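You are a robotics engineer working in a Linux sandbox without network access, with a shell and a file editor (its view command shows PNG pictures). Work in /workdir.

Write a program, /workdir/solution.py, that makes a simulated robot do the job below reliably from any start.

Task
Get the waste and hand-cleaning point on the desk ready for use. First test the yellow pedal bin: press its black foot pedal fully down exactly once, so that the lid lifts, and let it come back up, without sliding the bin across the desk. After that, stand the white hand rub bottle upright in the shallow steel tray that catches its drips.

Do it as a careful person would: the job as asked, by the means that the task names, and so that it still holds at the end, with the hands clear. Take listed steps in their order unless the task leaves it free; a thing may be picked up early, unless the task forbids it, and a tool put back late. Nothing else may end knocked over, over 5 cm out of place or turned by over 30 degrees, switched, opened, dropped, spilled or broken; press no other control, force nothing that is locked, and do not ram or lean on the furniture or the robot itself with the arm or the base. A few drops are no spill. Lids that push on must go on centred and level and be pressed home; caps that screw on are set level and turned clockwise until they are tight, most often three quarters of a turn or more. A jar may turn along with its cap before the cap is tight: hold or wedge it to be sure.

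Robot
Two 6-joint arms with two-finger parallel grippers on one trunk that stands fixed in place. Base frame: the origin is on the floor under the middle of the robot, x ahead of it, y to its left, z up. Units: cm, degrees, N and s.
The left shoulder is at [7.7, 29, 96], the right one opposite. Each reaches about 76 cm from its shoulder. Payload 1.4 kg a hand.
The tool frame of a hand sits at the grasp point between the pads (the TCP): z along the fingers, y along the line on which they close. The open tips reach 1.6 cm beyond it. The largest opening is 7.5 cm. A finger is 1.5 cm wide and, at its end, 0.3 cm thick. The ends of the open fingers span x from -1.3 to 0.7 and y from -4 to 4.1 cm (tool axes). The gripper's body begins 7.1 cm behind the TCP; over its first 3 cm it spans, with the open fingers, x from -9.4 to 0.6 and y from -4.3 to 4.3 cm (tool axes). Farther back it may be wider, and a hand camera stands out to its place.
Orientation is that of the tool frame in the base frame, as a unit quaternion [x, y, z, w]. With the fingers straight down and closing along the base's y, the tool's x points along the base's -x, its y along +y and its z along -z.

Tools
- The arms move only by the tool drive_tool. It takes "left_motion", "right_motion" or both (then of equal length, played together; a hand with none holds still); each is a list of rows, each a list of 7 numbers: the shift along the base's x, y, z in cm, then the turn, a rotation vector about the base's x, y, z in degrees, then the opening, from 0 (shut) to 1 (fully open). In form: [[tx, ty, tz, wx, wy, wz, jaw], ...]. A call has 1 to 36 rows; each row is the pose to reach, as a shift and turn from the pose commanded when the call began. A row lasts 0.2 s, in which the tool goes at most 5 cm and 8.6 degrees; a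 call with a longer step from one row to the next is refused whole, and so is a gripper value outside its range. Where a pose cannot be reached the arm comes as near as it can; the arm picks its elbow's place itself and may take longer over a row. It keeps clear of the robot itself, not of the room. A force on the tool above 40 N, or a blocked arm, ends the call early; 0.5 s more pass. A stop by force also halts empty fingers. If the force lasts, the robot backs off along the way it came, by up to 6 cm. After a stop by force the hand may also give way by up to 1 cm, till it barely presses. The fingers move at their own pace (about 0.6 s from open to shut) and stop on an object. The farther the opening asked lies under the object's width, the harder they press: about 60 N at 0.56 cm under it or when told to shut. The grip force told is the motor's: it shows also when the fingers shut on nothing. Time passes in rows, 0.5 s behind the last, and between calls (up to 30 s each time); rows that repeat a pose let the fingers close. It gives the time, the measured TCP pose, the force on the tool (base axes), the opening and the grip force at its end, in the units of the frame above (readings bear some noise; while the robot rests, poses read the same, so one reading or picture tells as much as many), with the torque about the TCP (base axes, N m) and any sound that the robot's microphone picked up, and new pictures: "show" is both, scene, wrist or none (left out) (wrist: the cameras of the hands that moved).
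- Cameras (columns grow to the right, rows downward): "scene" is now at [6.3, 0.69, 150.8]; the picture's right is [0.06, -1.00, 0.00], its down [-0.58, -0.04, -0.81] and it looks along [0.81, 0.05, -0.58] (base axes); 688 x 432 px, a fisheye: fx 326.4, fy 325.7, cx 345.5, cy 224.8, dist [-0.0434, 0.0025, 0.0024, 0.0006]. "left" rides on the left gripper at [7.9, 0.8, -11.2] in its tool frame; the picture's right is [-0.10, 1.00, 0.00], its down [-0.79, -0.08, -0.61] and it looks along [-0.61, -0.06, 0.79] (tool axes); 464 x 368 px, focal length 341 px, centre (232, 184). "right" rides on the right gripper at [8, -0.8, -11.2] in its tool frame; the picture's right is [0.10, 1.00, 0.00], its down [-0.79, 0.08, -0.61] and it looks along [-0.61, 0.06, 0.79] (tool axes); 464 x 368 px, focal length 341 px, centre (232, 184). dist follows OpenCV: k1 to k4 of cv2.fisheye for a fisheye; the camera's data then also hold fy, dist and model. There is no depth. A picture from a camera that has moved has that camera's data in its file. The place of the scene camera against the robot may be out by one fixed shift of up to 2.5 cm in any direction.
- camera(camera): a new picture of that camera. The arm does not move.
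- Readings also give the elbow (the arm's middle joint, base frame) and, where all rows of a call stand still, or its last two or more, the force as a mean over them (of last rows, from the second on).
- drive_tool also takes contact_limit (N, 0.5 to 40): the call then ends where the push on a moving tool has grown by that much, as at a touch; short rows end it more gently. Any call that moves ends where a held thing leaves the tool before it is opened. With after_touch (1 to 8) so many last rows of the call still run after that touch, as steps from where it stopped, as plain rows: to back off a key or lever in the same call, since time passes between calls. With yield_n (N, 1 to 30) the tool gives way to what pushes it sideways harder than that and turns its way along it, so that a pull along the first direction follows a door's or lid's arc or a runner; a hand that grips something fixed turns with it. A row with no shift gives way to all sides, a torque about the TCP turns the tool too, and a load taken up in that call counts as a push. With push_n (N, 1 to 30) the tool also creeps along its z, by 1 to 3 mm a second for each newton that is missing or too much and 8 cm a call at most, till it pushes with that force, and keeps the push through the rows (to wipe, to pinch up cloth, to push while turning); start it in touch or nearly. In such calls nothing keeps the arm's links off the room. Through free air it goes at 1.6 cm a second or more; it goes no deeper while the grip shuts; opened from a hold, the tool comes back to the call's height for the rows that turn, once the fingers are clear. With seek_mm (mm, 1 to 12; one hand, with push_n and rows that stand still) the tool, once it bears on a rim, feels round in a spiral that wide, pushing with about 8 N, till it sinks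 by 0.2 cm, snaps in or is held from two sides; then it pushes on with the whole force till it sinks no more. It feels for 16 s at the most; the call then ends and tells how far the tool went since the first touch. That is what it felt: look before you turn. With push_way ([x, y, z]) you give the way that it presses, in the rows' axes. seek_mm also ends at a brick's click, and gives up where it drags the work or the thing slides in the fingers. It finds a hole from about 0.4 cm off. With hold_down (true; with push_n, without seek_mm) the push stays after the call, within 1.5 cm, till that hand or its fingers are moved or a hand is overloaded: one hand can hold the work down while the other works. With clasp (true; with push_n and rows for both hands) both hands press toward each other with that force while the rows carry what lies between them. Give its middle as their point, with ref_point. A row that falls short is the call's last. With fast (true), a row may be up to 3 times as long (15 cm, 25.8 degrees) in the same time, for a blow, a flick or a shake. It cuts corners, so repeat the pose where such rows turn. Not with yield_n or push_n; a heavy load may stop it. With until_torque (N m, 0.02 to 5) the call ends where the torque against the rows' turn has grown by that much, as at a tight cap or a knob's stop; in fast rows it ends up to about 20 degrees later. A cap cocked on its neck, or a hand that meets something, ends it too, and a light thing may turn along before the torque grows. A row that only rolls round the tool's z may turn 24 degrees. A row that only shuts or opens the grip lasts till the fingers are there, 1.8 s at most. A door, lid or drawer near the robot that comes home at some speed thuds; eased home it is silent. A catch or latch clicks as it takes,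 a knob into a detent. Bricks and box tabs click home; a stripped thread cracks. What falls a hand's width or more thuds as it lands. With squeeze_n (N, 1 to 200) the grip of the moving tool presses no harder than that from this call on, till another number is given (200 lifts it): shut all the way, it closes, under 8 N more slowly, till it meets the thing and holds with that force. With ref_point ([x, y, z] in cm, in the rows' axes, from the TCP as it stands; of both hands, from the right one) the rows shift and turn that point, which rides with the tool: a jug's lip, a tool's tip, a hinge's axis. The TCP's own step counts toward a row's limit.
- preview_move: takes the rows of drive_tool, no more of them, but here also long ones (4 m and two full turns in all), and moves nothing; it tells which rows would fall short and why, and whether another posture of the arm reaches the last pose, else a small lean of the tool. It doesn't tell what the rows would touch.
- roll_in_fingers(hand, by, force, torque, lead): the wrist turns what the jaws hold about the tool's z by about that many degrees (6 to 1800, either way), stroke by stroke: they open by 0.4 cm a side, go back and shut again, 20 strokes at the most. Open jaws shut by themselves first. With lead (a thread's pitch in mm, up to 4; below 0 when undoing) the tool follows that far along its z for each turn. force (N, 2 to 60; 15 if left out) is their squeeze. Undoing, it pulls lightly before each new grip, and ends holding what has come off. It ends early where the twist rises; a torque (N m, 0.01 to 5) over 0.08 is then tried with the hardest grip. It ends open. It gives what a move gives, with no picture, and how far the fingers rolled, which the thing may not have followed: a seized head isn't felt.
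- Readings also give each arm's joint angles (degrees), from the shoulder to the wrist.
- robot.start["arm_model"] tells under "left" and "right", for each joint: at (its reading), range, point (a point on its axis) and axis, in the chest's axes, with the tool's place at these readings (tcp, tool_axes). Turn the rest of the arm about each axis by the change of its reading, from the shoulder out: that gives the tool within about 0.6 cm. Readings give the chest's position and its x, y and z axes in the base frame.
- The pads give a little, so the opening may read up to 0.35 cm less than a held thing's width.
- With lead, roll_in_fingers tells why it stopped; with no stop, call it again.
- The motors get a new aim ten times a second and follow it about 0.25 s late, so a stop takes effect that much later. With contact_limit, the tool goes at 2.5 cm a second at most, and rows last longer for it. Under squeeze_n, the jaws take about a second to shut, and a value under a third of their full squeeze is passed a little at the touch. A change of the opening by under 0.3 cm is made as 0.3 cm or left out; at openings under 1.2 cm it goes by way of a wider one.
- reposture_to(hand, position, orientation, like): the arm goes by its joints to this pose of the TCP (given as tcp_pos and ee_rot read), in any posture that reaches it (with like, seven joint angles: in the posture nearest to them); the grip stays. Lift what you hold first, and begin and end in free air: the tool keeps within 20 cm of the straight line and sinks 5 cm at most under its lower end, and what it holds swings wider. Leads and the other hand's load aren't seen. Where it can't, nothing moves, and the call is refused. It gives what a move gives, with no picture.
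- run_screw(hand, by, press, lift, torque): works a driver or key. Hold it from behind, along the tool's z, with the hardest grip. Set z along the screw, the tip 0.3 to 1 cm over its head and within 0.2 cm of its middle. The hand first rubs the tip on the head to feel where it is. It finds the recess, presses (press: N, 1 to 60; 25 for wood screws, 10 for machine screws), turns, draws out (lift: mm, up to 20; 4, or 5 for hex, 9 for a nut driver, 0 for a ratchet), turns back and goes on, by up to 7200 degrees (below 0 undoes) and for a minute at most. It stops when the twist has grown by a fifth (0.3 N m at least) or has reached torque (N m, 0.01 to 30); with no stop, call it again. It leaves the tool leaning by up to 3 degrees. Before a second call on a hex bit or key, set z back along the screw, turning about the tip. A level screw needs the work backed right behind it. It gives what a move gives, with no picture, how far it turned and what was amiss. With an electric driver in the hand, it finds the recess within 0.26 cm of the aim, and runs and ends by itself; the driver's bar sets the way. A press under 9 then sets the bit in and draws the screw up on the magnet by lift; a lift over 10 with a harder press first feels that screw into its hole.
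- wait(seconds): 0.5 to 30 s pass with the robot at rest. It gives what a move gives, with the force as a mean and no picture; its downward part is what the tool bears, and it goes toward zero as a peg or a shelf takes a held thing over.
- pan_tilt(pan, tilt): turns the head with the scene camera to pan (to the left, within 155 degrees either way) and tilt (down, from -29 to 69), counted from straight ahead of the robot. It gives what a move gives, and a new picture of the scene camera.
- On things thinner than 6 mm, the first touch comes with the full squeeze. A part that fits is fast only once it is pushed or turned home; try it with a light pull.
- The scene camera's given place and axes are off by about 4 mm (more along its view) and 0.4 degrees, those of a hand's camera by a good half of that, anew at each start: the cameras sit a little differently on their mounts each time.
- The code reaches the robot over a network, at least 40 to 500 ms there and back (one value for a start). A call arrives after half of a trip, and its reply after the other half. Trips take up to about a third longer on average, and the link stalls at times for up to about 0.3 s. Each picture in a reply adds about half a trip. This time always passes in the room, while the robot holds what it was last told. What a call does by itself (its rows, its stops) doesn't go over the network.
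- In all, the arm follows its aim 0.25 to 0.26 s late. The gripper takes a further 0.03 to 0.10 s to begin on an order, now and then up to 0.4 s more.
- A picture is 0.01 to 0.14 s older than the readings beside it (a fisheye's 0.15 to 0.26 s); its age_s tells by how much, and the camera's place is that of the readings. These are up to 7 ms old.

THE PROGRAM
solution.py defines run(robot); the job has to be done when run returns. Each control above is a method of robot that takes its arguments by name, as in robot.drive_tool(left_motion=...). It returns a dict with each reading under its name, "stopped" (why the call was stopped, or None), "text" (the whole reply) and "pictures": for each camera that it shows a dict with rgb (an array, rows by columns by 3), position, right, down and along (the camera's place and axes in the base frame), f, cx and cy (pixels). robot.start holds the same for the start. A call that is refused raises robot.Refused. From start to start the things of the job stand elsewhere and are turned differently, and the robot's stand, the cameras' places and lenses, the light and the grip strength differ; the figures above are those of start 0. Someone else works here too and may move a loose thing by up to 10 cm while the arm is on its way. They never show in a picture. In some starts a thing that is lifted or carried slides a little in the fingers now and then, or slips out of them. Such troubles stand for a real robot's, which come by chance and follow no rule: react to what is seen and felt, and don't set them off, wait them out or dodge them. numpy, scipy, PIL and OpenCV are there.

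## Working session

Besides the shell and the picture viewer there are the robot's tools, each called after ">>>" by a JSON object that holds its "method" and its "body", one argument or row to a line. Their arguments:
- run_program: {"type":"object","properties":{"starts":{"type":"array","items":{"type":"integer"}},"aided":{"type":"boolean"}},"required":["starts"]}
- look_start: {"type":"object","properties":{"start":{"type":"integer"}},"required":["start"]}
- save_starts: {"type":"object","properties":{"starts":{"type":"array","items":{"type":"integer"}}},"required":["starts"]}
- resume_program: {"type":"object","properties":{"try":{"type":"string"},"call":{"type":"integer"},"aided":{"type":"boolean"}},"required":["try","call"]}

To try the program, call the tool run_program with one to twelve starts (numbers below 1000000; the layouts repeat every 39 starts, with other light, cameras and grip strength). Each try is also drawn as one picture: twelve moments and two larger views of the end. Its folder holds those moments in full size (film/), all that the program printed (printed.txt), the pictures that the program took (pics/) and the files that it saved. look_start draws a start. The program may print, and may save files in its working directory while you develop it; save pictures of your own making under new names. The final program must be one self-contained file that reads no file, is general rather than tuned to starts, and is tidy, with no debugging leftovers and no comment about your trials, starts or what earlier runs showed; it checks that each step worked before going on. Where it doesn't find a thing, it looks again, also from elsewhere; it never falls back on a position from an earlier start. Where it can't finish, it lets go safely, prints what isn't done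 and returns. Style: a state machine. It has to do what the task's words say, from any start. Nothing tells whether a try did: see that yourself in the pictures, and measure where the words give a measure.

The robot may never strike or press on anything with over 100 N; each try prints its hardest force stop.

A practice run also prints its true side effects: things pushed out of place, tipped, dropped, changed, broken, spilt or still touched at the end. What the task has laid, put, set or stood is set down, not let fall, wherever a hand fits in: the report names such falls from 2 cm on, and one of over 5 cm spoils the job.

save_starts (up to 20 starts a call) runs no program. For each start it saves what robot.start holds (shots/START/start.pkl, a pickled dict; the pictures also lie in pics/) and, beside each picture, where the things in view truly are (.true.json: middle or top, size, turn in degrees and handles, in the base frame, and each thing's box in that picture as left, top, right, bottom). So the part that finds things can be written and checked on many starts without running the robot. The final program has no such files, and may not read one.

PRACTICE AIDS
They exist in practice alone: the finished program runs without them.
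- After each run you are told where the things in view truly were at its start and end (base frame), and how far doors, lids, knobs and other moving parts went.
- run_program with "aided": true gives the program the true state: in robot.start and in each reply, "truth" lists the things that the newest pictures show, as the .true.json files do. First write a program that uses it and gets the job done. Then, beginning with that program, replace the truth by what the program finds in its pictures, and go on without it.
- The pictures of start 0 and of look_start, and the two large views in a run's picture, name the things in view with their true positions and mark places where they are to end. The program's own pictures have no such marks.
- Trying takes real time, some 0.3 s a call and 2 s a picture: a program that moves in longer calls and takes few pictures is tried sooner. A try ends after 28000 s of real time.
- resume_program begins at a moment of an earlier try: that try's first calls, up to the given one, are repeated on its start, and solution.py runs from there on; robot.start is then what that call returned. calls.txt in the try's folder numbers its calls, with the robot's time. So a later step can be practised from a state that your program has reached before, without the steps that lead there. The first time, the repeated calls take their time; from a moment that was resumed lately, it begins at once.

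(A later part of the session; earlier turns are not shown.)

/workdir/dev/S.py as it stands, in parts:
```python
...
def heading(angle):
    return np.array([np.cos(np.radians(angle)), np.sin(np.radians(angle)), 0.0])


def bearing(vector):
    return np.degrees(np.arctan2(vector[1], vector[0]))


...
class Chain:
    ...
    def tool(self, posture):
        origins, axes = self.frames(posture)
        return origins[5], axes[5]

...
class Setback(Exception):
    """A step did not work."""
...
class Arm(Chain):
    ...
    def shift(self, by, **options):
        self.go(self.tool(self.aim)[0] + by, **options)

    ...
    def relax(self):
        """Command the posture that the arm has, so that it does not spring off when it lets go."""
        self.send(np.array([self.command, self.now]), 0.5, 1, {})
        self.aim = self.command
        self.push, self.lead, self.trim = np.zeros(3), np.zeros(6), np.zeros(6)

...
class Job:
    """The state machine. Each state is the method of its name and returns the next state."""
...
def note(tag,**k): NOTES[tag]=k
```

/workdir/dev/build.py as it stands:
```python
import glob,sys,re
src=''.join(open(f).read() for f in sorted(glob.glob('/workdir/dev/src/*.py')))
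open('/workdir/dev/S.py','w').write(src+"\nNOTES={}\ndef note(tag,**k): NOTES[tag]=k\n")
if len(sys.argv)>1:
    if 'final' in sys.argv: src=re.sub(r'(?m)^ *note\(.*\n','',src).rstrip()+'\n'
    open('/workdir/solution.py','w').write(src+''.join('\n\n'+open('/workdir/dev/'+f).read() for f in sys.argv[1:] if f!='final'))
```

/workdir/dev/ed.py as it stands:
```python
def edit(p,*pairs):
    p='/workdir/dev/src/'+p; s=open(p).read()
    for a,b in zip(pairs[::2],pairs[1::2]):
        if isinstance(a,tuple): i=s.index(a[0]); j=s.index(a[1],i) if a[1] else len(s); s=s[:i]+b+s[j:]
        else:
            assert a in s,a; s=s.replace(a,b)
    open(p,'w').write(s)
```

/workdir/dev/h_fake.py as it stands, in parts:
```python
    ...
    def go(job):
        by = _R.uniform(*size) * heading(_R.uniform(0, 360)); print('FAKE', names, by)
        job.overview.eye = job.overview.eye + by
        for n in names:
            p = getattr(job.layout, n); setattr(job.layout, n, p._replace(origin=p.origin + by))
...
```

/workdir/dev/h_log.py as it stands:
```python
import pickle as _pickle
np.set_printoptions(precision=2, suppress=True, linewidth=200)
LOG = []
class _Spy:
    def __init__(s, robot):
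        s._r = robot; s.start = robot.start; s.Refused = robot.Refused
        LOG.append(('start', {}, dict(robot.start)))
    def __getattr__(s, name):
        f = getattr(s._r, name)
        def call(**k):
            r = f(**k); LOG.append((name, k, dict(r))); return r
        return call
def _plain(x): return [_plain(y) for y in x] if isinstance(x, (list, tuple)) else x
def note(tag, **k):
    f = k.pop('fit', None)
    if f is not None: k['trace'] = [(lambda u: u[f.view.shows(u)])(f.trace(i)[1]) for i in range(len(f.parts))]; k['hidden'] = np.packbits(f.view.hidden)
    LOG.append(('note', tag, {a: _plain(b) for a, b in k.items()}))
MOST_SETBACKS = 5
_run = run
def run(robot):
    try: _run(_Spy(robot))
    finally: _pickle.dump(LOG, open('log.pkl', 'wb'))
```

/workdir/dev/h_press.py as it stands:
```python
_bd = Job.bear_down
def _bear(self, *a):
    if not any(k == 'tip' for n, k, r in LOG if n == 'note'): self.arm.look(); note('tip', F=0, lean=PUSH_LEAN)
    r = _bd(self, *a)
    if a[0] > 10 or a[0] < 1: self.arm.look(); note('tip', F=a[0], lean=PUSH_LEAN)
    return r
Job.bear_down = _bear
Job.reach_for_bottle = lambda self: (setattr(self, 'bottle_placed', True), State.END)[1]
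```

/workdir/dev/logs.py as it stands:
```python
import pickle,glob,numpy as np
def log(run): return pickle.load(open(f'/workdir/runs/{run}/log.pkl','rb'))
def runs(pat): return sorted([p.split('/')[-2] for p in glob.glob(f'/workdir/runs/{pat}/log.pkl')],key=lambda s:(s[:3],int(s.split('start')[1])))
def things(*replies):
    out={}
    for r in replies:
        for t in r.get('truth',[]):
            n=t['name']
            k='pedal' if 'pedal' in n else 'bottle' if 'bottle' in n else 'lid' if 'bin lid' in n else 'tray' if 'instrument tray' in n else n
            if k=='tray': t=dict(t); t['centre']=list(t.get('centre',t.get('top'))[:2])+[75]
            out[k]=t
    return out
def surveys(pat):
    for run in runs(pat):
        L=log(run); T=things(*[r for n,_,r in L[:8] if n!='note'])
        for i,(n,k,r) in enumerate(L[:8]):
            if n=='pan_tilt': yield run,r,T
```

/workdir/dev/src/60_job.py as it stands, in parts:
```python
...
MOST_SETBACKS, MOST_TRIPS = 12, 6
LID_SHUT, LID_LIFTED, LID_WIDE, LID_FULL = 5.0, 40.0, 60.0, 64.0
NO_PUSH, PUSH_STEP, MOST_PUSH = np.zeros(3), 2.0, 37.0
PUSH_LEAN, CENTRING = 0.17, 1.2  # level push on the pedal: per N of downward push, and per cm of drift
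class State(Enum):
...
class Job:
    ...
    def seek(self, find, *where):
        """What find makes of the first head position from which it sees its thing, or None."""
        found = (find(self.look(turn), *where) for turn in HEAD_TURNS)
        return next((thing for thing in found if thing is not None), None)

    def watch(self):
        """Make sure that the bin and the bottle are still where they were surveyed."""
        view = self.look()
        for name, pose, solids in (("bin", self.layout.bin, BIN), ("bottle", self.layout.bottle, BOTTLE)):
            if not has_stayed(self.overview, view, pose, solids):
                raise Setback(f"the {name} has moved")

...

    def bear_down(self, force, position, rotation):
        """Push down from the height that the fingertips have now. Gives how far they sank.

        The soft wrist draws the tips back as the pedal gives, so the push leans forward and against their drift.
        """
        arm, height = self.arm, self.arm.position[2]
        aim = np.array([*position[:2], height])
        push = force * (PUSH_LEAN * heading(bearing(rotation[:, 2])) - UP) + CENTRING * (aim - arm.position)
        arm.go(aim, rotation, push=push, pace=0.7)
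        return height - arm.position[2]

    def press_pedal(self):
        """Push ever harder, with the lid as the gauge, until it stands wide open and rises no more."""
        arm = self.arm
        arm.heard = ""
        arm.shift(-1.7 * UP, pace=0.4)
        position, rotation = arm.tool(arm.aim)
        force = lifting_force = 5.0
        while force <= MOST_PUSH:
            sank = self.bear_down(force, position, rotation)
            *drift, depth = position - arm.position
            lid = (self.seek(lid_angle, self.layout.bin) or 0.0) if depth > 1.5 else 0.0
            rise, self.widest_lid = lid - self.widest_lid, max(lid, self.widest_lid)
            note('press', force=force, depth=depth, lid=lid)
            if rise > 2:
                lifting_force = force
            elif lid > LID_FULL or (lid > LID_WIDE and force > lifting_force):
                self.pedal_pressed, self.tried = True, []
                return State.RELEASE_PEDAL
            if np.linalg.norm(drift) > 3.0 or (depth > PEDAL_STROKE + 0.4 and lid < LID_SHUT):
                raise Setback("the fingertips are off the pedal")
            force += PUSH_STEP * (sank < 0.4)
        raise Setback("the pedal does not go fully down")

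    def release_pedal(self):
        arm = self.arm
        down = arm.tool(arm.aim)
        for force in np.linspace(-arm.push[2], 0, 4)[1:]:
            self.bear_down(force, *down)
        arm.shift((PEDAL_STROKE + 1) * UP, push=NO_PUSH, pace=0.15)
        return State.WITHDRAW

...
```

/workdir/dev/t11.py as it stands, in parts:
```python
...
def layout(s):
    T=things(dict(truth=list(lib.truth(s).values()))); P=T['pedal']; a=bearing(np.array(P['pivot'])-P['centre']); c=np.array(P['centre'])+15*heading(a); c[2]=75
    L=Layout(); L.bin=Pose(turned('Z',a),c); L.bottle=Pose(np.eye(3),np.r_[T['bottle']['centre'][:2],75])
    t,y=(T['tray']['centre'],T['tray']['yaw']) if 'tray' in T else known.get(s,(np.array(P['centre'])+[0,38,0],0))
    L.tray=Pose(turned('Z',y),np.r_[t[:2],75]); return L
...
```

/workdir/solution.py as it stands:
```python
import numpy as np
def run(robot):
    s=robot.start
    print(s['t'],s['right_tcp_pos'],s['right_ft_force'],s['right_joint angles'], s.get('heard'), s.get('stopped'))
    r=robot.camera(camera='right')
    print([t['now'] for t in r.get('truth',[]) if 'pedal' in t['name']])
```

View /workdir/view/z.png

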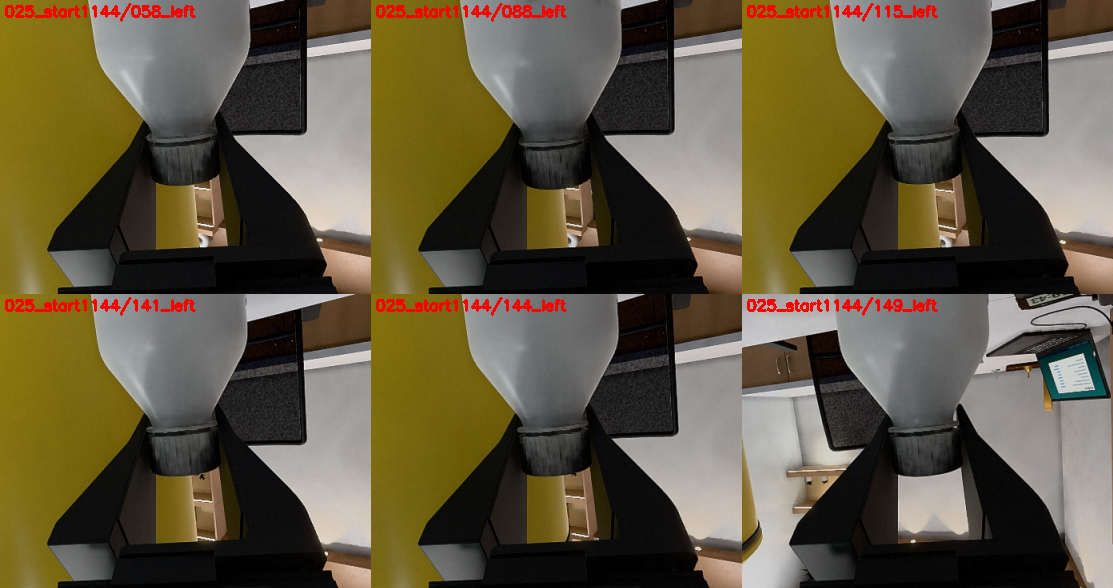

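```bash
cd /workdir/dev; cat ed.py; cat > /tmp/e.py <<'E'
import sys; sys.path.insert(0,'/workdir/dev')
from ed import edit
edit('60_job.py',
('    def bear_down(self', '    def release_pedal(self):'),
'''    def bear_down(self, force, position, rotation):
        """Push down from the height that the fingertips have now.

        The soft wrist draws the tips back as the pedal gives, so the push leans forward and against their drift.
        """
        arm = self.arm
        aim = np.array([*position[:2], arm.position[2]])
        push = force * (PUSH_LEAN * heading(bearing(rotation[:, 2])) - UP) + CENTRING * (aim - arm.position)
        arm.go(aim, rotation, push=push, pace=0.7)

    def press_pedal(self):
        """Push ever harder, with the lid as the gauge, until it stands wide open and rises no more."""
        arm = self.arm
        arm.heard = ""
        arm.shift(-1.7 * UP, pace=0.4)
        position, rotation = arm.tool(arm.aim)
        force = lifting_force = 5.0
        while force <= MOST_PUSH:
            height = arm.position[2]
            try:
                self.bear_down(force, position, rotation)
            except Setback:
                # The jolt at the end of the stroke can stop the arm. While the lid is up, it is still the same press.
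                if self.gauge_lid() < LID_LIFTED:
                    raise
            *drift, depth = position - arm.position
            lid = self.gauge_lid() if depth > 1.5 or "click" in arm.heard else 0.0
            rise, self.widest_lid = lid - self.widest_lid, max(lid, self.widest_lid)
            note('press', force=force, depth=depth, lid=lid)
            if rise > 2:
                lifting_force = force
            elif lid > LID_FULL or (lid > LID_WIDE and force > lifting_force):
                self.pedal_pressed, self.tried = True, []
                return State.RELEASE_PEDAL
            if np.linalg.norm(drift) > 3.0 or (depth > PEDAL_STROKE + 0.4 and lid < LID_SHUT):
                raise Setback("the fingertips are off the pedal")
            if height - arm.position[2] < 0.4:
                force += PUSH_STEP
        raise Setback("the pedal does not go fully down")

''',
'''    def watch(self):''',
'''    def gauge_lid(self):
        return self.seek(lid_angle, self.layout.bin) or 0.0

    def watch(self):''')
E
python3 /tmp/e.py; grep -n "def release_pedal" -A8 src/60_job.py; cat h_modes.py h_fake.py
```

```text
def edit(p,*pairs):
    p='/workdir/dev/src/'+p; s=open(p).read()
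    for a,b in zip(pairs[::2],pairs[1::2]):
        if isinstance(a,tuple): i=s.index(a[0]); j=s.index(a[1],i) if a[1] else len(s); s=s[:i]+b+s[j:]
        else:
            assert a in s,a; s=s.replace(a,b)
    open(p,'w').write(s)
298:    def release_pedal(self):
299-        arm = self.arm
300-        down = arm.tool(arm.aim)
301-        for force in np.linspace(-arm.push[2], 0, 4)[1:]:
302-            self.bear_down(force, *down)
303-        arm.shift((PEDAL_STROKE + 1) * UP, push=NO_PUSH, pace=0.15)
304-        return State.WITHDRAW
305-
306-    def break_off_press(self):
MODES = ['miss']
# dev: pretend that things were surveyed elsewhere
_R = np.random.default_rng()
_MODE = _R.choice(MODES)
def _once(name, before):
    f = getattr(Job, name)
    def g(self):
        setattr(Job, name, f); before(self); return f(self)
    setattr(Job, name, g)
def _fake(*names, size):
    def go(job):
        by = _R.uniform(*size) * heading(_R.uniform(0, 360)); print('FAKE', names, by)
        job.overview.eye = job.overview.eye + by
        for n in names:
            p = getattr(job.layout, n); setattr(job.layout, n, p._replace(origin=p.origin + by))
    return go
def _rim(job):
    by = job.layout.tray.rotation[:, 1] * _R.choice([-1, 1]) * _R.uniform(2.6, 3.4); print('FAKE rim', by)
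    job.hold.source = job.hold.source + by; job.hold.foot = job.hold.foot + by
def _back(job): raise Setback('FAKE back')
if _MODE == 'tray': _once('lift_bottle', _fake('tray', size=(3, 10)))
if _MODE == 'all': _once('reach_for_bottle', _fake('bin', 'bottle', size=(2, 4)))
if _MODE == 'rim': _once('lift_bottle', _rim)
if _MODE == 'back': _once('set_bottle_down', _back)
if _MODE == 'survey': _once('survey', _back)
def _short(job):
    d = _R.uniform(2.0, 3.6); print('FAKE short', d); job.arm.shift(-d * job.layout.bin.rotation[:, 0], pace=1.0); job.arm.settle()
if _MODE == 'miss': _once('press_pedal', _short)
```

```bash
cd /workdir/dev; cat > h_stop.py <<'E'
# dev: provoke a real force stop near the end of the pedal's stroke
_bd0 = Job.bear_down
_N = [0]
def _bear0(self, force, position, rotation):
    arm = self.arm
    if _N[0] < 1 and position[2] - arm.position[2] > 1.0:
        go = arm.go
        arm.go = lambda *a, **k: go(*a, contact_limit=1.5, **k)
        try: return _bd0(self, force, position, rotation)
        except Setback as e: _N[0] += 1; print('FAKE', str(e)[:120]); raise
        finally: del arm.go
    return _bd0(self, force, position, rotation)
Job.bear_down = _bear0
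E
python3 build.py h_log.py h_stop.py h_press.py
```

```text
(no output)
```

>>> {"method": "run_program", "body": {
  "starts": [1144,1131,1125,1120],
  "aided": true
}}

```text
start 1144: the program ran to its end; ended at 65 s after 46 calls; force stops 0; side effects: none; picture: runs/030_start1144/film.png
truly, at the start (base frame, cm): soiled waste bin pedal middle [55.4, -24.6, 78.9], turned to -0.0 degrees (shut 0.0, open 6.0); hand rub bottle middle [64.4, -7.0, 84.5], turned 168.0 degrees; instrument tray top [65.8, 13.2, 75.3], turned 122.0 degrees; instrument tray middle [65.8, 13.2, 75.9], turned 122.0 degrees
truly, at the end (base frame, cm): soiled waste bin pedal middle [55.4, -24.6, 78.9], turned to -0.0 degrees (shut 0.0, open 6.0); hand rub bottle middle [64.4, -7.0, 84.5], turned 168.0 degrees; instrument tray top [65.8, 13.2, 75.3], turned 122.0 degrees
truly, parts that move: soiled waste bin pedal turns from 0 (shut) to 6 (open) degrees: -0 at the start, -0 to 4.3 on the way, -0 at the end; soiled waste bin lid turns from 0 (shut) to 94 (open) degrees: -0 at the start, -0 to 36.6 on the way, -0 at the end
FAKE the right arm stopped: stopped in row 2 (right hand): the force on the tool changed by as much as was asked; the command
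PRESS_PEDAL: the right arm stopped: stopped in row 2 (right hand): the force on the tool changed by as much as was asked; the commanded pose now lies on the row's line, as far along as the tool got
Not done: the pedal was not seen to go fully down.

start 1131: the program ran to its end; ended at 145 s after 85 calls; force stops 0; side effects: none; picture: runs/030_start1131/film.png
truly, at the start (base frame, cm): soiled waste bin pedal middle [73.6, -9.7, 78.9], turned to -0.0 degrees (shut 0.0, open 6.0); hand rub bottle middle [66.0, 3.1, 84.5], turned 83.0 degrees; instrument tray top [69.9, 28.9, 75.3], turned 12.0 degrees; instrument tray middle [69.9, 28.9, 75.9], turned 12.0 degrees
truly, at the end (base frame, cm): soiled waste bin pedal middle [73.6, -9.7, 78.9], turned to -0.0 degrees (shut 0.0, open 6.0); hand rub bottle middle [66.0, 3.1, 84.5], turned 83.0 degrees; instrument tray top [69.9, 28.9, 75.3], turned 12.0 degrees
truly, parts that move: soiled waste bin pedal turns from 0 (shut) to 6 (open) degrees: -0 at the start, -0 to 6.5 on the way, -0 at the end; soiled waste bin lid turns from 0 (shut) to 94 (open) degrees: -0 at the start, -0 to 35.2 on the way, -0 at the end
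FAKE the right arm stopped: stopped in row 1 (right hand): the force on the tool changed by as much as was asked; the command
PRESS_PEDAL: the right arm stopped: stopped in row 1 (right hand): the force on the tool changed by as much as was asked; the commanded pose now lies on the row's line, as far along as the tool got

start 1125: the program ran to its end; ended at 110 s after 90 calls; force stops 0; side effects: none; picture: runs/030_start1125/film.png
truly, at the start (base frame, cm): soiled waste bin pedal middle [33.9, -64.0, 78.9], turned to -0.0 degrees (shut 0.0, open 6.0); hand rub bottle middle [33.9, -54.0, 84.5], turned 59.0 degrees; instrument tray top [59.7, -34.6, 75.3], turned 78.0 degrees; instrument tray middle [59.7, -34.6, 75.9], turned 78.0 degrees
truly, at the end (base frame, cm): soiled waste bin pedal middle [33.9, -64.0, 78.9], turned to -0.0 degrees (shut 0.0, open 6.0); hand rub bottle middle [33.9, -54.0, 84.5], turned 59.0 degrees; instrument tray top [59.7, -34.6, 75.3], turned 78.0 degrees; treatment plan sheet middle [11.9, -87.4, 75.0], its own corners [[-6.2, -86.4, 75.0], [5.0, -104.2, 75.1], [30.1, -88.3, 75.1], [18.9, -70.6, 75.0]], 100% lying open
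truly, parts that move: soiled waste bin pedal turns from 0 (shut) to 6 (open) degrees: -0 at the start, -0 to 6.5 on the way, -0 at the end; soiled waste bin lid turns from 0 (shut) to 94 (open) degrees: -0 at the start, -0 to 36.6 on the way, -0 at the end
FAKE the right arm stopped: stopped in row 1 (right hand): the force on the tool changed by as much as was asked; the command
PRESS_PEDAL: the right arm stopped: stopped in row 1 (right hand): the force on the tool changed by as much as was asked; the commanded pose now lies on the row's line, as far along as the tool got

start 1120: the program ran to its end; ended at 62 s after 44 calls; force stops 0; side effects: none; picture: runs/030_start1120/film.png
truly, at the start (base frame, cm): soiled waste bin pedal middle [59.6, -18.8, 78.9], turned to -0.0 degrees (shut 0.0, open 6.0); hand rub bottle middle [56.0, -11.0, 84.5], turned 150.0 degrees; instrument tray middle [69.6, 21.0, 75.9], turned -94.0 degrees
truly, at the end (base frame, cm): soiled waste bin pedal middle [59.6, -18.8, 78.9], turned to -0.0 degrees (shut 0.0, open 6.0); hand rub bottle middle [56.0, -11.0, 84.5], turned 150.0 degrees; instrument tray top [69.6, 21.0, 75.3], turned -94.0 degrees
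truly, parts that move: soiled waste bin pedal turns from 0 (shut) to 6 (open) degrees: -0 at the start, -0 to 3.5 on the way, -0 at the end; soiled waste bin lid turns from 0 (shut) to 94 (open) degrees: -0 at the start, -0 to 37.1 on the way, -0 at the end
FAKE the right arm stopped: stopped in row 2 (right hand): the force on the tool changed by as much as was asked; the command
PRESS_PEDAL: the right arm stopped: stopped in row 2 (right hand): the force on the tool changed by as much as was asked; the commanded pose now lies on the row's line, as far along as the tool got
Not done: the pedal was not seen to go fully down.
```

```bash
cd /workdir/dev; for s in 1120 1144 1125; do python3 tl.py 030_start$s PRESS_PEDAL SURVEY | grep -v " tip \|right" | tail -14 | cut -c1-120; done
```

```text
  45.6 [ 59.  -19.1  81. ] p41.2 [-2  0 12] 0.0 
      press 13.0 -0.58 0.0
  47.3 [ 59.1 -19.   80.9] p40.6 [-2 -1 15] 0.0 
      press 15.0 -0.47 0.0
  49.0 [ 59.1 -18.9  80.6] p40.7 [ 0  0 16] 0.0 
      press 17.0 -0.16 0.0
  50.6 [ 58.6 -19.   79.4] p41.9 [ 2  0 14] 0.0 
      press 19.0 1.03 0.0
    scene 2.1 [56.0, -11.0, 84.5] 0
BREAK_OFF_PRESS
  53.2 [ 60.  -18.5  81. ] p37.5 [-4  0  4] 0.0 
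WITHDRAW
  55.1 [ 52.9 -21.7  83.8] p42.0 [ 4  1 -2] 0.0  thud
  59.5 [ 14.  -54.6  99.9] p80.2 [-3  3 -3] 0.0 
      press 15.0 -0.27 0.0
  49.2 [ 54.6 -24.6  79.5] p45.4 [-2  0 14] 0.0 
      press 17.0 -0.18 0.0
  50.8 [ 54.3 -24.5  79. ] p46.0 [ 0  0 15] 0.0 
      press 19.0 0.31 0.0
  52.3 [ 54.  -24.6  77.8] p46.8 [ 2  0 11] 0.0  click
    scene 4.3 [64.4, -7.0, 84.5] 0
      press 19.0 1.46 44.0
    scene 2.7 [64.4, -7.0, 84.5] 0
BREAK_OFF_PRESS
  55.5 [ 56.2 -24.3  79.7] p41.1 [0 0 2] 0.0  thud
WITHDRAW
  57.4 [ 48.1 -25.4  82.9] p47.0 [ 4  1 -1] 0.0 
  62.2 [ 12.2 -54.8 100.2] p81.5 [ 0  4 -2] 0.0 
  88.8 [ 31.4 -63.6  78.3] p40.2 [-2  3 16] 0.0  click
    scene 6.5 [33.9, -54.0, 84.5] 0
      press 17.0 2.83 67.0
  90.4 [ 32.3 -64.9  78.5] p37.3 [-3  3 18] 0.0 
    scene 6.5 [33.9, -54.0, 84.5] 0
      press 17.0 2.66 67.0
RELEASE_PEDAL
  92.3 [ 32.  -64.3  78.5] p38.0 [-1  0 10] 0.0 
  94.2 [ 32.  -65.   78.8] p37.6 [0 1 5] 0.0 
  95.8 [ 32.  -65.3  79.3] p37.6 [ 0 -2  0] 0.0 
  102.3 [ 31.6 -65.   82.4] p38.5 [ 0  1 -3] 0.0  thud
WITHDRAW
  104.0 [ 25.2 -64.9  87.5] p38.8 [ 0  0 -2] 0.0 
  107.9 [ -2.9 -54.7 101. ] p78.8 [ 0 -2  2] 0.0 
```

```bash
cd /workdir/dev; cat > /tmp/q.py <<'E'
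import sys; sys.path.insert(0,'/workdir/dev')
from logs import *
import glob
for run in runs('030')+runs('023')+runs('022')+runs('021')+runs('020'):
    try: L=log(run)
    except Exception as e: continue
    ang=None; out=[]; last=None; pend=False
    for n,k,r in L:
        if n in('camera','drive_tool') and 'truth' in r:
            T=things(r)
            if n=='camera' and 'pedal' in T:
                ang=T['pedal']['now']
                if pend: out.append('->%s'%ang); pend=False
        if n=='drive_tool' and 'click' in str(r.get('heard','')): out.append('%s [%s] t=%s'%(ang,r['heard'],r['t'])); pend=True
    print(run,*out)
E
python3 /tmp/q.py | cut -c1-200
```

```text
(no output)
```

```bash
cd /workdir/dev; cat logs.py; sed -i "s/runs('030')+runs('023')+runs('022')+runs('021')+runs('020')/runs('030*')+runs('023*')+runs('022*')/" /tmp/q.py; python3 /tmp/q.py | cut -c1-200
```

```text
import pickle,glob,numpy as np
def log(run): return pickle.load(open(f'/workdir/runs/{run}/log.pkl','rb'))
def runs(pat): return sorted([p.split('/')[-2] for p in glob.glob(f'/workdir/runs/{pat}/log.pkl')],key=lambda s:(s[:3],int(s.split('start')[1])))
def things(*replies):
    out={}
    for r in replies:
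        for t in r.get('truth',[]):
            n=t['name']
            k='pedal' if 'pedal' in n else 'bottle' if 'bottle' in n else 'lid' if 'bin lid' in n else 'tray' if 'instrument tray' in n else n
            if k=='tray': t=dict(t); t['centre']=list(t.get('centre',t.get('top'))[:2])+[75]
            out[k]=t
    return out
def surveys(pat):
    for run in runs(pat):
        L=log(run); T=things(*[r for n,_,r in L[:8] if n!='note'])
        for i,(n,k,r) in enumerate(L[:8]):
            if n=='pan_tilt': yield run,r,T
030_start1120 3.5 [click] t=51.9 ->2.1
030_start1125 3.5 [click] t=88.8 ->6.5
030_start1131 3.4 [click] t=112.8 ->6.5
030_start1144 1.7 [click] t=52.3 ->4.2
023_start72 2.0 [click] t=44.2 ->4.1
023_start111
023_start1120 3.5 [click] t=51.7 ->6.5
023_start1124 0.7 [click] t=58.2 ->5.4
023_start1125 3.6 [click] t=47.1 ->6.5
023_start1131
023_start1136 2.4 [click] t=56.6 ->5.9
022_start88 2.2 [click] t=54.8 ->5.8
022_start1120
022_start1121 2.6 [click] t=46.9 ->5.8
022_start1124 2.3 [click] t=60.1 ->6.5
022_start1125 3.8 [click] t=45.3 ->6.5
022_start1128 3.3 [click] t=55.8 ->6.5
022_start1130 1.1 [click] t=51.1 ->5.0
022_start1131 1.2 [click] t=55.7 ->6.4
022_start1136 2.1 [click] t=51.4 ->5.1
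022_start1139 2.1 [click] t=45.8 ->5.6
```

```bash
cd /workdir/dev; sed -i 's/LID_SHUT, LID_LIFTED, LID_WIDE, LID_FULL = 5.0, 40.0, 60.0, 64.0/LID_SHUT, LID_LIFTED, LID_WIDE, LID_FULL = 5.0, 35.0, 60.0, 64.0/' src/60_job.py; cat > h_stop.py <<'E'
# dev: fake a force stop (command := measured pose) near the end of the pedal's stroke
_bd0 = Job.bear_down
_N = [0]
def _bear0(self, force, position, rotation):
    arm = self.arm
    _bd0(self, force, position, rotation)
    if _N[0] < 1 and position[2] - arm.position[2] > 1.4:
        _N[0] += 1; arm.relax(); print('FAKE stop'); raise Setback('fake stop')
Job.bear_down = _bear0
E
python3 build.py h_log.py h_stop.py h_press.py
```

```text
(no output)
```

>>> {"method": "run_program", "body": {
  "starts": [1144,1131,1125,1120],
  "aided": true
}}

```text
start 1144: the program ran to its end; ended at 86 s after 53 calls; force stops 0; side effects: none; picture: runs/031_start1144/film.png
truly, at the start (base frame, cm): soiled waste bin pedal middle [55.4, -24.6, 78.9], turned to -0.0 degrees (shut 0.0, open 6.0); hand rub bottle middle [64.4, -7.0, 84.5], turned 168.0 degrees; instrument tray top [65.8, 13.2, 75.3], turned 122.0 degrees; instrument tray middle [65.8, 13.2, 75.9], turned 122.0 degrees
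truly, at the end (base frame, cm): soiled waste bin pedal middle [55.4, -24.6, 78.9], turned to -0.0 degrees (shut 0.0, open 6.0); hand rub bottle middle [64.4, -7.0, 84.5], turned 168.0 degrees; instrument tray top [65.8, 13.2, 75.3], turned 122.0 degrees
truly, parts that move: soiled waste bin pedal turns from 0 (shut) to 6 (open) degrees: -0 at the start, -0 to 6.5 on the way, -0 at the end; soiled waste bin lid turns from 0 (shut) to 94 (open) degrees: -0 at the start, -0 to 36.9 on the way, -0 at the end
FAKE stop

start 1131: the program ran to its end; ended at 153 s after 85 calls; force stops 0; side effects: none; picture: runs/031_start1131/film.png
truly, at the start (base frame, cm): soiled waste bin pedal middle [73.6, -9.7, 78.9], turned to -0.0 degrees (shut 0.0, open 6.0); hand rub bottle middle [66.0, 3.1, 84.5], turned 83.0 degrees; instrument tray top [69.9, 28.9, 75.3], turned 12.0 degrees; instrument tray middle [69.9, 28.9, 75.9], turned 12.0 degrees
truly, at the end (base frame, cm): soiled waste bin pedal middle [73.6, -9.7, 78.9], turned to -0.0 degrees (shut 0.0, open 6.0); hand rub bottle middle [66.0, 3.1, 84.5], turned 83.0 degrees; instrument tray top [69.9, 28.9, 75.3], turned 12.0 degrees
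truly, parts that move: soiled waste bin pedal turns from 0 (shut) to 6 (open) degrees: -0 at the start, -0 to 6.5 on the way, -0 at the end; soiled waste bin lid turns from 0 (shut) to 94 (open) degrees: -0 at the start, -0 to 29 on the way, -0 at the end
FAKE stop
PRESS_PEDAL: fake stop

start 1125: the program ran to its end; ended at 74 s after 57 calls; force stops 0; side effects: none; picture: runs/031_start1125/film.png
truly, at the start (base frame, cm): soiled waste bin pedal middle [33.9, -64.0, 78.9], turned to -0.0 degrees (shut 0.0, open 6.0); hand rub bottle middle [33.9, -54.0, 84.5], turned 59.0 degrees; instrument tray top [59.7, -34.6, 75.3], turned 78.0 degrees; instrument tray middle [59.7, -34.6, 75.9], turned 78.0 degrees
truly, at the end (base frame, cm): soiled waste bin pedal middle [33.9, -64.0, 78.9], turned to -0.0 degrees (shut 0.0, open 6.0); hand rub bottle middle [33.9, -54.0, 84.5], turned 59.0 degrees; instrument tray top [59.7, -34.6, 75.3], turned 78.0 degrees; treatment plan sheet middle [11.9, -87.4, 75.0], its own corners [[-6.2, -86.4, 75.0], [5.0, -104.2, 75.1], [30.1, -88.3, 75.1], [18.9, -70.6, 75.0]], 100% lying open
truly, parts that move: soiled waste bin pedal turns from 0 (shut) to 6 (open) degrees: -0 at the start, -0 to 6.5 on the way, -0 at the end; soiled waste bin lid turns from 0 (shut) to 94 (open) degrees: -0 at the start, -0 to 29 on the way, -0 at the end
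FAKE stop

start 1120: the program ran to its end; ended at 88 s after 54 calls; force stops 0; side effects: none; picture: runs/031_start1120/film.png
truly, at the start (base frame, cm): soiled waste bin pedal middle [59.6, -18.8, 78.9], turned to -0.0 degrees (shut 0.0, open 6.0); hand rub bottle middle [56.0, -11.0, 84.5], turned 150.0 degrees; instrument tray middle [69.6, 21.0, 75.9], turned -94.0 degrees
truly, at the end (base frame, cm): soiled waste bin pedal middle [59.6, -18.8, 78.9], turned to -0.0 degrees (shut 0.0, open 6.0); hand rub bottle middle [56.0, -11.0, 84.5], turned 150.0 degrees; instrument tray top [69.6, 21.0, 75.3], turned -94.0 degrees
truly, parts that move: soiled waste bin pedal turns from 0 (shut) to 6 (open) degrees: -0 at the start, -0 to 6.5 on the way, -0 at the end; soiled waste bin lid turns from 0 (shut) to 94 (open) degrees: -0 at the start, -0 to 36.1 on the way, -0 at the end
FAKE stop
```

```bash
cd /workdir/dev; python3 t23.py '031*'; python3 tl.py 031_start1131 PRESS_PEDAL SURVEY | grep -v " tip \|right" | tail -42 | cut -c1-120
```

```text
1120 lean 0.17 minshare 2.6 low corner<=15.2 top corner>=13.2 y 0.1..0.3
   0/0:14.2 11/0:14.5 13/0:14.4 15/0:14.3 17/1:14.1 19/3:14.6 19/6:14.2 13/6:14.2 0/6:14.3
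1125 lean 0.17 minshare 2.4 low corner<=15.6 top corner>=13.4 y 0.0..1.0
   0/0:14.5 11/0:14.4 13/0:14.5 15/0:14.4 17/1:14.8 17/3:15.0 17/6:14.9 17/6:14.9 11/6:14.9 0/6:14.9
1131 lean 0.17 minshare 1.3 low corner<=15.0 top corner>=12.4 y -0.3..0.2
   0/0:15.1 11/0:15.0 13/0:15.2 15/0:15.2 11/0:14.7 13/0:14.8 15/0:14.7 17/2:14.4 17/6:13.7 17/6:14.0 11/6:13.9 0/6:12.6
1144 lean 0.17 minshare 2.2 low corner<=14.9 top corner>=12.9 y -0.1..0.0
   0/0:14.5 11/0:14.4 13/0:14.2 15/0:13.9 17/0:13.7 19/1:14.0 19/4:14.4 19/6:14.3 13/6:14.3 0/6:14.4
  54.0 [ 71.2 -10.5  80.6] p23.4 [-4 -1 17] 0.0 
      press 15.0 1.0 0.0
  56.2 [ 71.2 -10.5  79.7] p23.7 [-2  1 16] 0.0 
  61.2 [ 71.4 -10.5  80.2] p22.9 [-4  0  8] 0.0 
  66.2 [ 72.  -10.2  81.9] p20.2 [ 5  2 -1] 0.0  thud
    scene 0.0 [66.0, 3.1, 84.5] 0
BREAK_OFF_PRESS
  68.7 [ 72.1 -10.2  82.1] p20.3 [ 1  0 -2] 0.0 
WITHDRAW
  70.7 [ 65.4 -13.8  84.2] p20.7 [ 5  2 -3] 0.0 
  77.1 [ 20.6 -51.3 101. ] p78.2 [ 2 -2  0] 0.0 
PRESS_PEDAL
  104.0 [71.9 -9.9 82.4] p24.3 [-6 -2  2] 0.0 
  106.8 [71.8 -9.9 82.1] p24.2 [6 1 3] 0.0 
      press 5.0 -0.39 0.0
  108.8 [71.8 -9.9 81.9] p24.3 [-5  0  7] 0.0 
      press 7.0 -0.17 0.0
  110.6 [71.9 -9.9 81.7] p24.6 [-2  0 11] 0.0 
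      press 9.0 -0.02 0.0
  112.4 [71.8 -9.9 81.5] p24.9 [-5  0 13] 0.0 
      press 11.0 0.22 0.0
  114.7 [71.8 -9.9 81.3] p24.6 [-6 -1 15] 0.0 
      press 13.0 0.41 0.0
  116.9 [71.8 -9.9 81. ] p24.6 [-4  0 15] 0.0 
      press 15.0 0.69 0.0
  119.2 [71.7 -9.9 80.2] p24.8 [ 0  1 15] 0.0 
    scene 2.5 [66.0, 3.1, 84.5] 0
      press 17.0 1.54 26.0
  121.5 [ 71.7 -10.   79. ] p24.9 [ 0  1 14] 0.0  click
    scene 6.5 [66.0, 3.1, 84.5] 0
      press 17.0 2.73 67.0
  123.8 [ 71.5 -10.   78.2] p25.5 [-9 -2 20] 0.0 
    scene 6.5 [66.0, 3.1, 84.5] 0
      press 17.0 3.47 67.0
RELEASE_PEDAL
  127.7 [72.  -9.9 78.6] p24.4 [-7 -2 15] 0.0 
  131.4 [72.1 -9.8 79.2] p23.1 [ 2 -1  6] 0.0 
  134.6 [72.1 -9.7 79.8] p23.2 [ 4  1 -2] 0.0 
  141.4 [71.9 -9.8 82.5] p24.6 [ 3  0 -2] 0.0  thud
WITHDRAW
  143.4 [ 64.5 -10.7  85.5] p25.4 [ 6  1 -2] 0.0 
  149.5 [ 20.9 -51.4 100.8] p78.4 [ 2 -3  1] 0.0 
```

```bash
cd /workdir; python3 dev/build.py final; grep -c "note(" solution.py; awk 'length>120' solution.py | wc -l; python3 -m pyflakes solution.py 2>&1 | head; python3 -c "import solution"; md5sum solution.py; rm -rf dev/src_bak4; cp -r dev/src dev/src_bak4
```

```text
0
0
python3.13: No module named pyflakes
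b107eca42b9088d32ea717b8877fa8e7  solution.py
```

>>> {"method": "run_program", "body": {
  "starts": [1155,1156,1157,1158,1159,1160,1161,1162,1163,1164,1165,1166]
}}

```text
start 1155: the program ran to its end; ended at 322 s after 191 calls; force stops 0; side effects: counter rub tipped; counter rub was dropped, not set down; hand rub bottle was let fall 6 cm into its place; picture: runs/032_start1155/film.png
truly, at the start (base frame, cm): soiled waste bin pedal middle [64.4, -26.4, 78.9], turned to -0.0 degrees (shut 0.0, open 6.0); hand rub bottle middle [61.5, -12.8, 84.5], turned 35.0 degrees; instrument tray top [67.5, 11.2, 75.3], turned 177.0 degrees
truly, at the end (base frame, cm): soiled waste bin pedal middle [64.4, -26.4, 78.9], turned to -0.0 degrees (shut 0.0, open 6.0); hand rub bottle middle [65.3, -7.6, 78.4], turned -4.0 degrees; instrument tray top [67.5, 11.2, 75.3], turned 177.0 degrees
truly, parts that move: soiled waste bin pedal turns from 0 (shut) to 6 (open) degrees: -0 at the start, -0 to 6.5 on the way, -0 at the end; soiled waste bin lid turns from 0 (shut) to 94 (open) degrees: -0 at the start, -0 to 25.9 on the way, -0 at the end
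LIFT_BOTTLE: the left arm stopped: stopped in row 5 (left hand): the held thing left the tool; the commanded pose is now the measured one
CARRY_BOTTLE: the left arm stopped: stopped in row 7 (left hand): the held thing left the tool; the commanded pose is now the measured one
SURVEY: the bottle is not to be seen standing
SURVEY: the bottle is not to be seen standing
SURVEY: the bottle is not to be seen standing
SURVEY: the bottle is not to be seen standing
SURVEY: the bottle is not to be seen standing
SURVEY: the bottle is not to be seen standing
SURVEY: the bottle is not to be seen standing
SURVEY: the bottle is not to be seen standing
SURVEY: the bottle is not to be seen standing
SURVEY: the bottle is not to be seen standing
SURVEY: the bottle is not to be seen standing
Not done: the bottle was not seen standing in the tray.

start 1156: the program ran to its end; ended at 155 s after 82 calls; force stops 0; side effects: none; picture: runs/032_start1156/film.png
truly, at the start (base frame, cm): soiled waste bin pedal middle [63.5, 40.0, 78.9], turned to -0.0 degrees (shut 0.0, open 6.0); hand rub bottle middle [48.9, 42.3, 84.5], turned 0.0 degrees; instrument tray top [32.3, 56.9, 75.3], turned 127.0 degrees; instrument tray middle [32.3, 56.9, 75.9], turned 127.0 degrees
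truly, at the end (base frame, cm): soiled waste bin pedal middle [63.5, 40.0, 78.9], turned to -0.0 degrees (shut 0.0, open 6.0); hand rub bottle middle [32.2, 56.5, 84.9], turned 32.0 degrees; instrument tray middle [32.3, 56.9, 75.9], turned 127.0 degrees
truly, parts that move: soiled waste bin pedal turns from 0 (shut) to 6 (open) degrees: -0 at the start, -0 to 6.5 on the way, -0 at the end; soiled waste bin lid turns from 0 (shut) to 94 (open) degrees: -0 at the start, -0 to 7.6 on the way, -0 at the end; desk phone zero key slides from 0 (shut) to 2 (open) mm: -0 at the start, -0 to -0 on the way, -0 at the end; desk phone nine key slides from 0 (shut) to 2 (open) mm: -0 at the start, -0 to -0 on the way, -0 at the end

start 1157: the program ran to its end; ended at 130 s after 85 calls; force stops 0; side effects: none; picture: runs/032_start1157/film.png
truly, at the start (base frame, cm): soiled waste bin pedal middle [60.3, -9.2, 78.9], turned to -0.0 degrees (shut 0.0, open 6.0); hand rub bottle middle [50.5, 15.8, 84.5], turned -7.0 degrees; instrument tray top [71.4, 17.3, 75.3], turned 147.0 degrees
truly, at the end (base frame, cm): soiled waste bin pedal middle [60.3, -9.2, 78.9], turned to -0.0 degrees (shut 0.0, open 6.0); hand rub bottle middle [72.4, 17.3, 84.9], turned -1.0 degrees; instrument tray top [71.4, 17.3, 75.3], turned 147.0 degrees
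truly, parts that move: soiled waste bin pedal turns from 0 (shut) to 6 (open) degrees: -0 at the start, -0 to 6.5 on the way, -0 at the end; soiled waste bin lid turns from 0 (shut) to 94 (open) degrees: -0 at the start, -0 to 27.8 on the way, -0 at the end

start 1158: the program ran to its end; ended at 135 s after 78 calls; force stops 0; side effects: none; picture: runs/032_start1158/film.png
truly, at the start (base frame, cm): soiled waste bin pedal middle [62.2, -13.4, 78.9], turned to -0.0 degrees (shut 0.0, open 6.0); hand rub bottle middle [67.2, 7.0, 84.5], turned 162.0 degrees; instrument tray middle [57.5, 24.3, 75.9], turned 142.0 degrees
truly, at the end (base frame, cm): soiled waste bin pedal middle [62.2, -13.4, 78.9], turned to -0.0 degrees (shut 0.0, open 6.0); hand rub bottle middle [57.2, 24.2, 84.9], turned -172.0 degrees
truly, parts that move: soiled waste bin pedal turns from 0 (shut) to 6 (open) degrees: -0 at the start, -0 to 6.5 on the way, -0 at the end; soiled waste bin lid turns from 0 (shut) to 94 (open) degrees: -0 at the start, -0 to 35.7 on the way, -0 at the end; desk phone nine key slides from 0 (shut) to 2 (open) mm: -0 at the start, -0 to -0 on the way, -0 at the end

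start 1159: the program ran to its end; ended at 184 s after 97 calls; force stops 0; side effects: none; picture: runs/032_start1159/film.png
truly, at the start (base frame, cm): soiled waste bin pedal middle [59.6, -18.8, 78.9], turned to -0.0 degrees (shut 0.0, open 6.0); hand rub bottle middle [56.0, -11.0, 84.5], turned 150.0 degrees; instrument tray top [69.6, 21.0, 75.3], turned -94.0 degrees; instrument tray middle [69.6, 21.0, 75.9], turned -94.0 degrees
truly, at the end (base frame, cm): soiled waste bin pedal middle [59.6, -18.8, 78.9], turned to -0.0 degrees (shut 0.0, open 6.0); hand rub bottle middle [69.4, 20.5, 84.9], turned -177.0 degrees
truly, parts that move: soiled waste bin pedal turns from 0 (shut) to 6 (open) degrees: -0 at the start, -0 to 6.5 on the way, -0 at the end; soiled waste bin lid turns from 0 (shut) to 94 (open) degrees: -0 at the start, -0 to 33.3 on the way, -0 at the end
LIFT_BOTTLE: the left arm stopped: stopped in row 4 (left hand): the held thing left the tool; the commanded pose is now the measured one

start 1160: the program ran to its end; ended at 123 s after 77 calls; force stops 0; side effects: none; picture: runs/032_start1160/film.png
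truly, at the start (base frame, cm): soiled waste bin pedal middle [50.5, -19.2, 78.9], turned to -0.0 degrees (shut 0.0, open 6.0); hand rub bottle middle [50.2, 0.3, 84.5], turned 137.0 degrees; instrument tray top [58.3, 17.4, 75.3], turned -117.0 degrees; instrument tray middle [58.3, 17.4, 75.9], turned -117.0 degrees
truly, at the end (base frame, cm): soiled waste bin pedal middle [50.5, -19.2, 78.9], turned to -0.0 degrees (shut 0.0, open 6.0); hand rub bottle middle [58.2, 17.6, 84.9], turned 160.0 degrees
truly, parts that move: soiled waste bin pedal turns from 0 (shut) to 6 (open) degrees: -0 at the start, -0 to 6.5 on the way, -0 at the end; soiled waste bin lid turns from 0 (shut) to 94 (open) degrees: -0 at the start, -0 to 37.5 on the way, -0 at the end; desk phone nine key slides from 0 (shut) to 2 (open) mm: -0 at the start, -0 to -0 on the way, -0 at the end

start 1161: the program ran to its end; ended at 161 s after 80 calls; force stops 0; side effects: none; picture: runs/032_start1161/film.png
truly, at the start (base frame, cm): soiled waste bin pedal middle [54.7, -15.5, 78.9], turned to -0.0 degrees (shut 0.0, open 6.0); hand rub bottle middle [53.7, 4.8, 84.5], turned 108.0 degrees; instrument tray top [67.9, 11.5, 75.3], turned 81.0 degrees; instrument tray middle [67.9, 11.5, 75.9], turned 81.0 degrees
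truly, at the end (base frame, cm): soiled waste bin pedal middle [54.7, -15.5, 78.9], turned to -0.0 degrees (shut 0.0, open 6.0); hand rub bottle middle [68.2, 11.7, 84.9], turned 120.0 degrees; instrument tray top [67.9, 11.5, 75.3], turned 81.0 degrees
truly, parts that move: soiled waste bin pedal turns from 0 (shut) to 6 (open) degrees: -0 at the start, -0 to 6.5 on the way, -0 at the end; soiled waste bin lid turns from 0 (shut) to 94 (open) degrees: -0 at the start, -0 to 39.5 on the way, -0 at the end; desk phone zero key slides from 0 (shut) to 2 (open) mm: -0 at the start, -0 to -0 on the way, -0 at the end; desk phone nine key slides from 0 (shut) to 2 (open) mm: -0 at the start, -0 to -0 on the way, -0 at the end

start 1162: the program ran to its end; ended at 135 s after 79 calls; force stops 0; side effects: none; picture: runs/032_start1162/film.png
truly, at the start (base frame, cm): soiled waste bin pedal middle [64.3, -17.5, 78.9], turned to -0.0 degrees (shut 0.0, open 6.0); hand rub bottle middle [75.7, 0.7, 84.5], turned 154.0 degrees; instrument tray top [64.5, 26.0, 75.3], turned -45.0 degrees; instrument tray middle [64.5, 26.0, 75.9], turned -45.0 degrees
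truly, at the end (base frame, cm): soiled waste bin pedal middle [64.3, -17.5, 78.9], turned to -0.0 degrees (shut 0.0, open 6.0); hand rub bottle middle [64.6, 25.4, 84.9], turned 163.0 degrees
truly, parts that move: soiled waste bin pedal turns from 0 (shut) to 6 (open) degrees: -0 at the start, -0 to 6.5 on the way, -0 at the end; soiled waste bin lid turns from 0 (shut) to 94 (open) degrees: -0 at the start, -0 to 28 on the way, -0 at the end

start 1163: the program ran to its end; ended at 137 s after 81 calls; force stops 0; side effects: none; picture: runs/032_start1163/film.png
truly, at the start (base frame, cm): soiled waste bin pedal middle [65.5, -6.8, 78.9], turned to -0.0 degrees (shut 0.0, open 6.0); hand rub bottle middle [64.0, 17.2, 84.5], turned 76.0 degrees; instrument tray middle [65.2, 38.8, 75.9], turned -147.0 degrees
truly, at the end (base frame, cm): soiled waste bin pedal middle [65.5, -6.8, 78.9], turned to -0.0 degrees (shut 0.0, open 6.0); hand rub bottle middle [65.5, 39.2, 84.9], turned 83.0 degrees; instrument tray top [65.2, 38.8, 75.3], turned -147.0 degrees
truly, parts that move: soiled waste bin pedal turns from 0 (shut) to 6 (open) degrees: -0 at the start, -0 to 6.5 on the way, -0 at the end; soiled waste bin lid turns from 0 (shut) to 94 (open) degrees: -0 at the start, -0 to 32 on the way, -0 at the end; desk phone zero key slides from 0 (shut) to 2 (open) mm: -0 at the start, -0 to -0 on the way, -0 at the end; desk phone nine key slides from 0 (shut) to 2 (open) mm: -0 at the start, -0 to -0 on the way, -0 at the end; cove light switch turns from -9 (shut) to 9 (open) degrees: 9 at the start, 9 to 9 on the way, 9 at the end; wall spot switch turns from -9 (shut) to 9 (open) degrees: 9 at the start, 9 to 9 on the way, 9 at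 the end

start 1164: the program ran to its end; ended at 116 s after 76 calls; force stops 0; side effects: none; picture: runs/032_start1164/film.png
truly, at the start (base frame, cm): soiled waste bin pedal middle [33.9, -64.0, 78.9], turned to -0.0 degrees (shut 0.0, open 6.0); hand rub bottle middle [33.9, -54.0, 84.5], turned 59.0 degrees; instrument tray top [59.7, -34.7, 75.3], turned 78.0 degrees; instrument tray middle [59.7, -34.7, 75.9], turned 78.0 degrees
truly, at the end (base frame, cm): soiled waste bin pedal middle [33.9, -64.0, 78.9], turned to -0.0 degrees (shut 0.0, open 6.0); hand rub bottle middle [59.8, -35.0, 84.9], turned 98.0 degrees; instrument tray top [59.7, -34.7, 75.3], turned 78.0 degrees; treatment plan sheet middle [11.9, -87.4, 75.0], its own corners [[-6.3, -86.4, 75.0], [5.0, -104.2, 75.1], [30.1, -88.3, 75.1], [18.9, -70.6, 75.0]], 100% lying open
truly, parts that move: soiled waste bin pedal turns from 0 (shut) to 6 (open) degrees: -0 at the start, -0 to 6.5 on the way, -0 at the end; soiled waste bin lid turns from 0 (shut) to 94 (open) degrees: -0 at the start, -0 to 25.8 on the way, -0 at the end; desk phone nine key slides from 0 (shut) to 2 (open) mm: -0 at the start, -0 to -0 on the way, -0 at the end

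start 1165: the program ran to its end; ended at 179 s after 101 calls; force stops 0; side effects: none; picture: runs/032_start1165/film.png
truly, at the start (base frame, cm): soiled waste bin pedal middle [56.1, -23.3, 78.9], turned to -0.0 degrees (shut 0.0, open 6.0); hand rub bottle middle [61.7, -1.2, 84.5], turned 128.0 degrees; instrument tray top [67.3, 15.6, 75.3], turned 154.0 degrees; instrument tray middle [67.3, 15.6, 75.9], turned 154.0 degrees
truly, at the end (base frame, cm): soiled waste bin pedal middle [56.1, -23.3, 78.9], turned to -0.0 degrees (shut 0.0, open 6.0); hand rub bottle middle [67.5, 15.7, 84.9], turned 146.0 degrees; instrument tray top [67.3, 15.6, 75.3], turned 154.0 degrees
truly, parts that move: soiled waste bin pedal turns from 0 (shut) to 6 (open) degrees: -0 at the start, -0 to 6.5 on the way, -0 at the end; soiled waste bin lid turns from 0 (shut) to 94 (open) degrees: -0 at the start, -0 to 20.3 on the way, -0 at the end; desk phone nine key slides from 0 (shut) to 2 (open) mm: -0 at the start, -0 to -0 on the way, -0 at the end
LIFT_BOTTLE: the left arm stopped: stopped in row 5 (left hand): the held thing left the tool; the commanded pose is now the measured one

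start 1166: the program ran to its end; ended at 139 s after 78 calls; force stops 0; side effects: none; picture: runs/032_start1166/film.png
truly, at the start (base frame, cm): soiled waste bin pedal middle [57.2, -16.1, 78.9], turned to -0.0 degrees (shut 0.0, open 6.0); hand rub bottle middle [66.4, 2.6, 84.5], turned 57.0 degrees; instrument tray top [56.1, 21.0, 75.3], turned -88.0 degrees; instrument tray middle [56.1, 21.0, 75.9], turned -88.0 degrees
truly, at the end (base frame, cm): soiled waste bin pedal middle [57.2, -16.1, 78.9], turned to -0.0 degrees (shut 0.0, open 6.0); hand rub bottle middle [56.3, 21.1, 84.9], turned 70.0 degrees; instrument tray top [56.1, 21.0, 75.3], turned -88.0 degrees
truly, parts that move: soiled waste bin pedal turns from 0 (shut) to 6 (open) degrees: -0 at the start, -0 to 6.5 on the way, -0 at the end; soiled waste bin lid turns from 0 (shut) to 94 (open) degrees: -0 at the start, -0 to 22.6 on the way, -0 at the end
```

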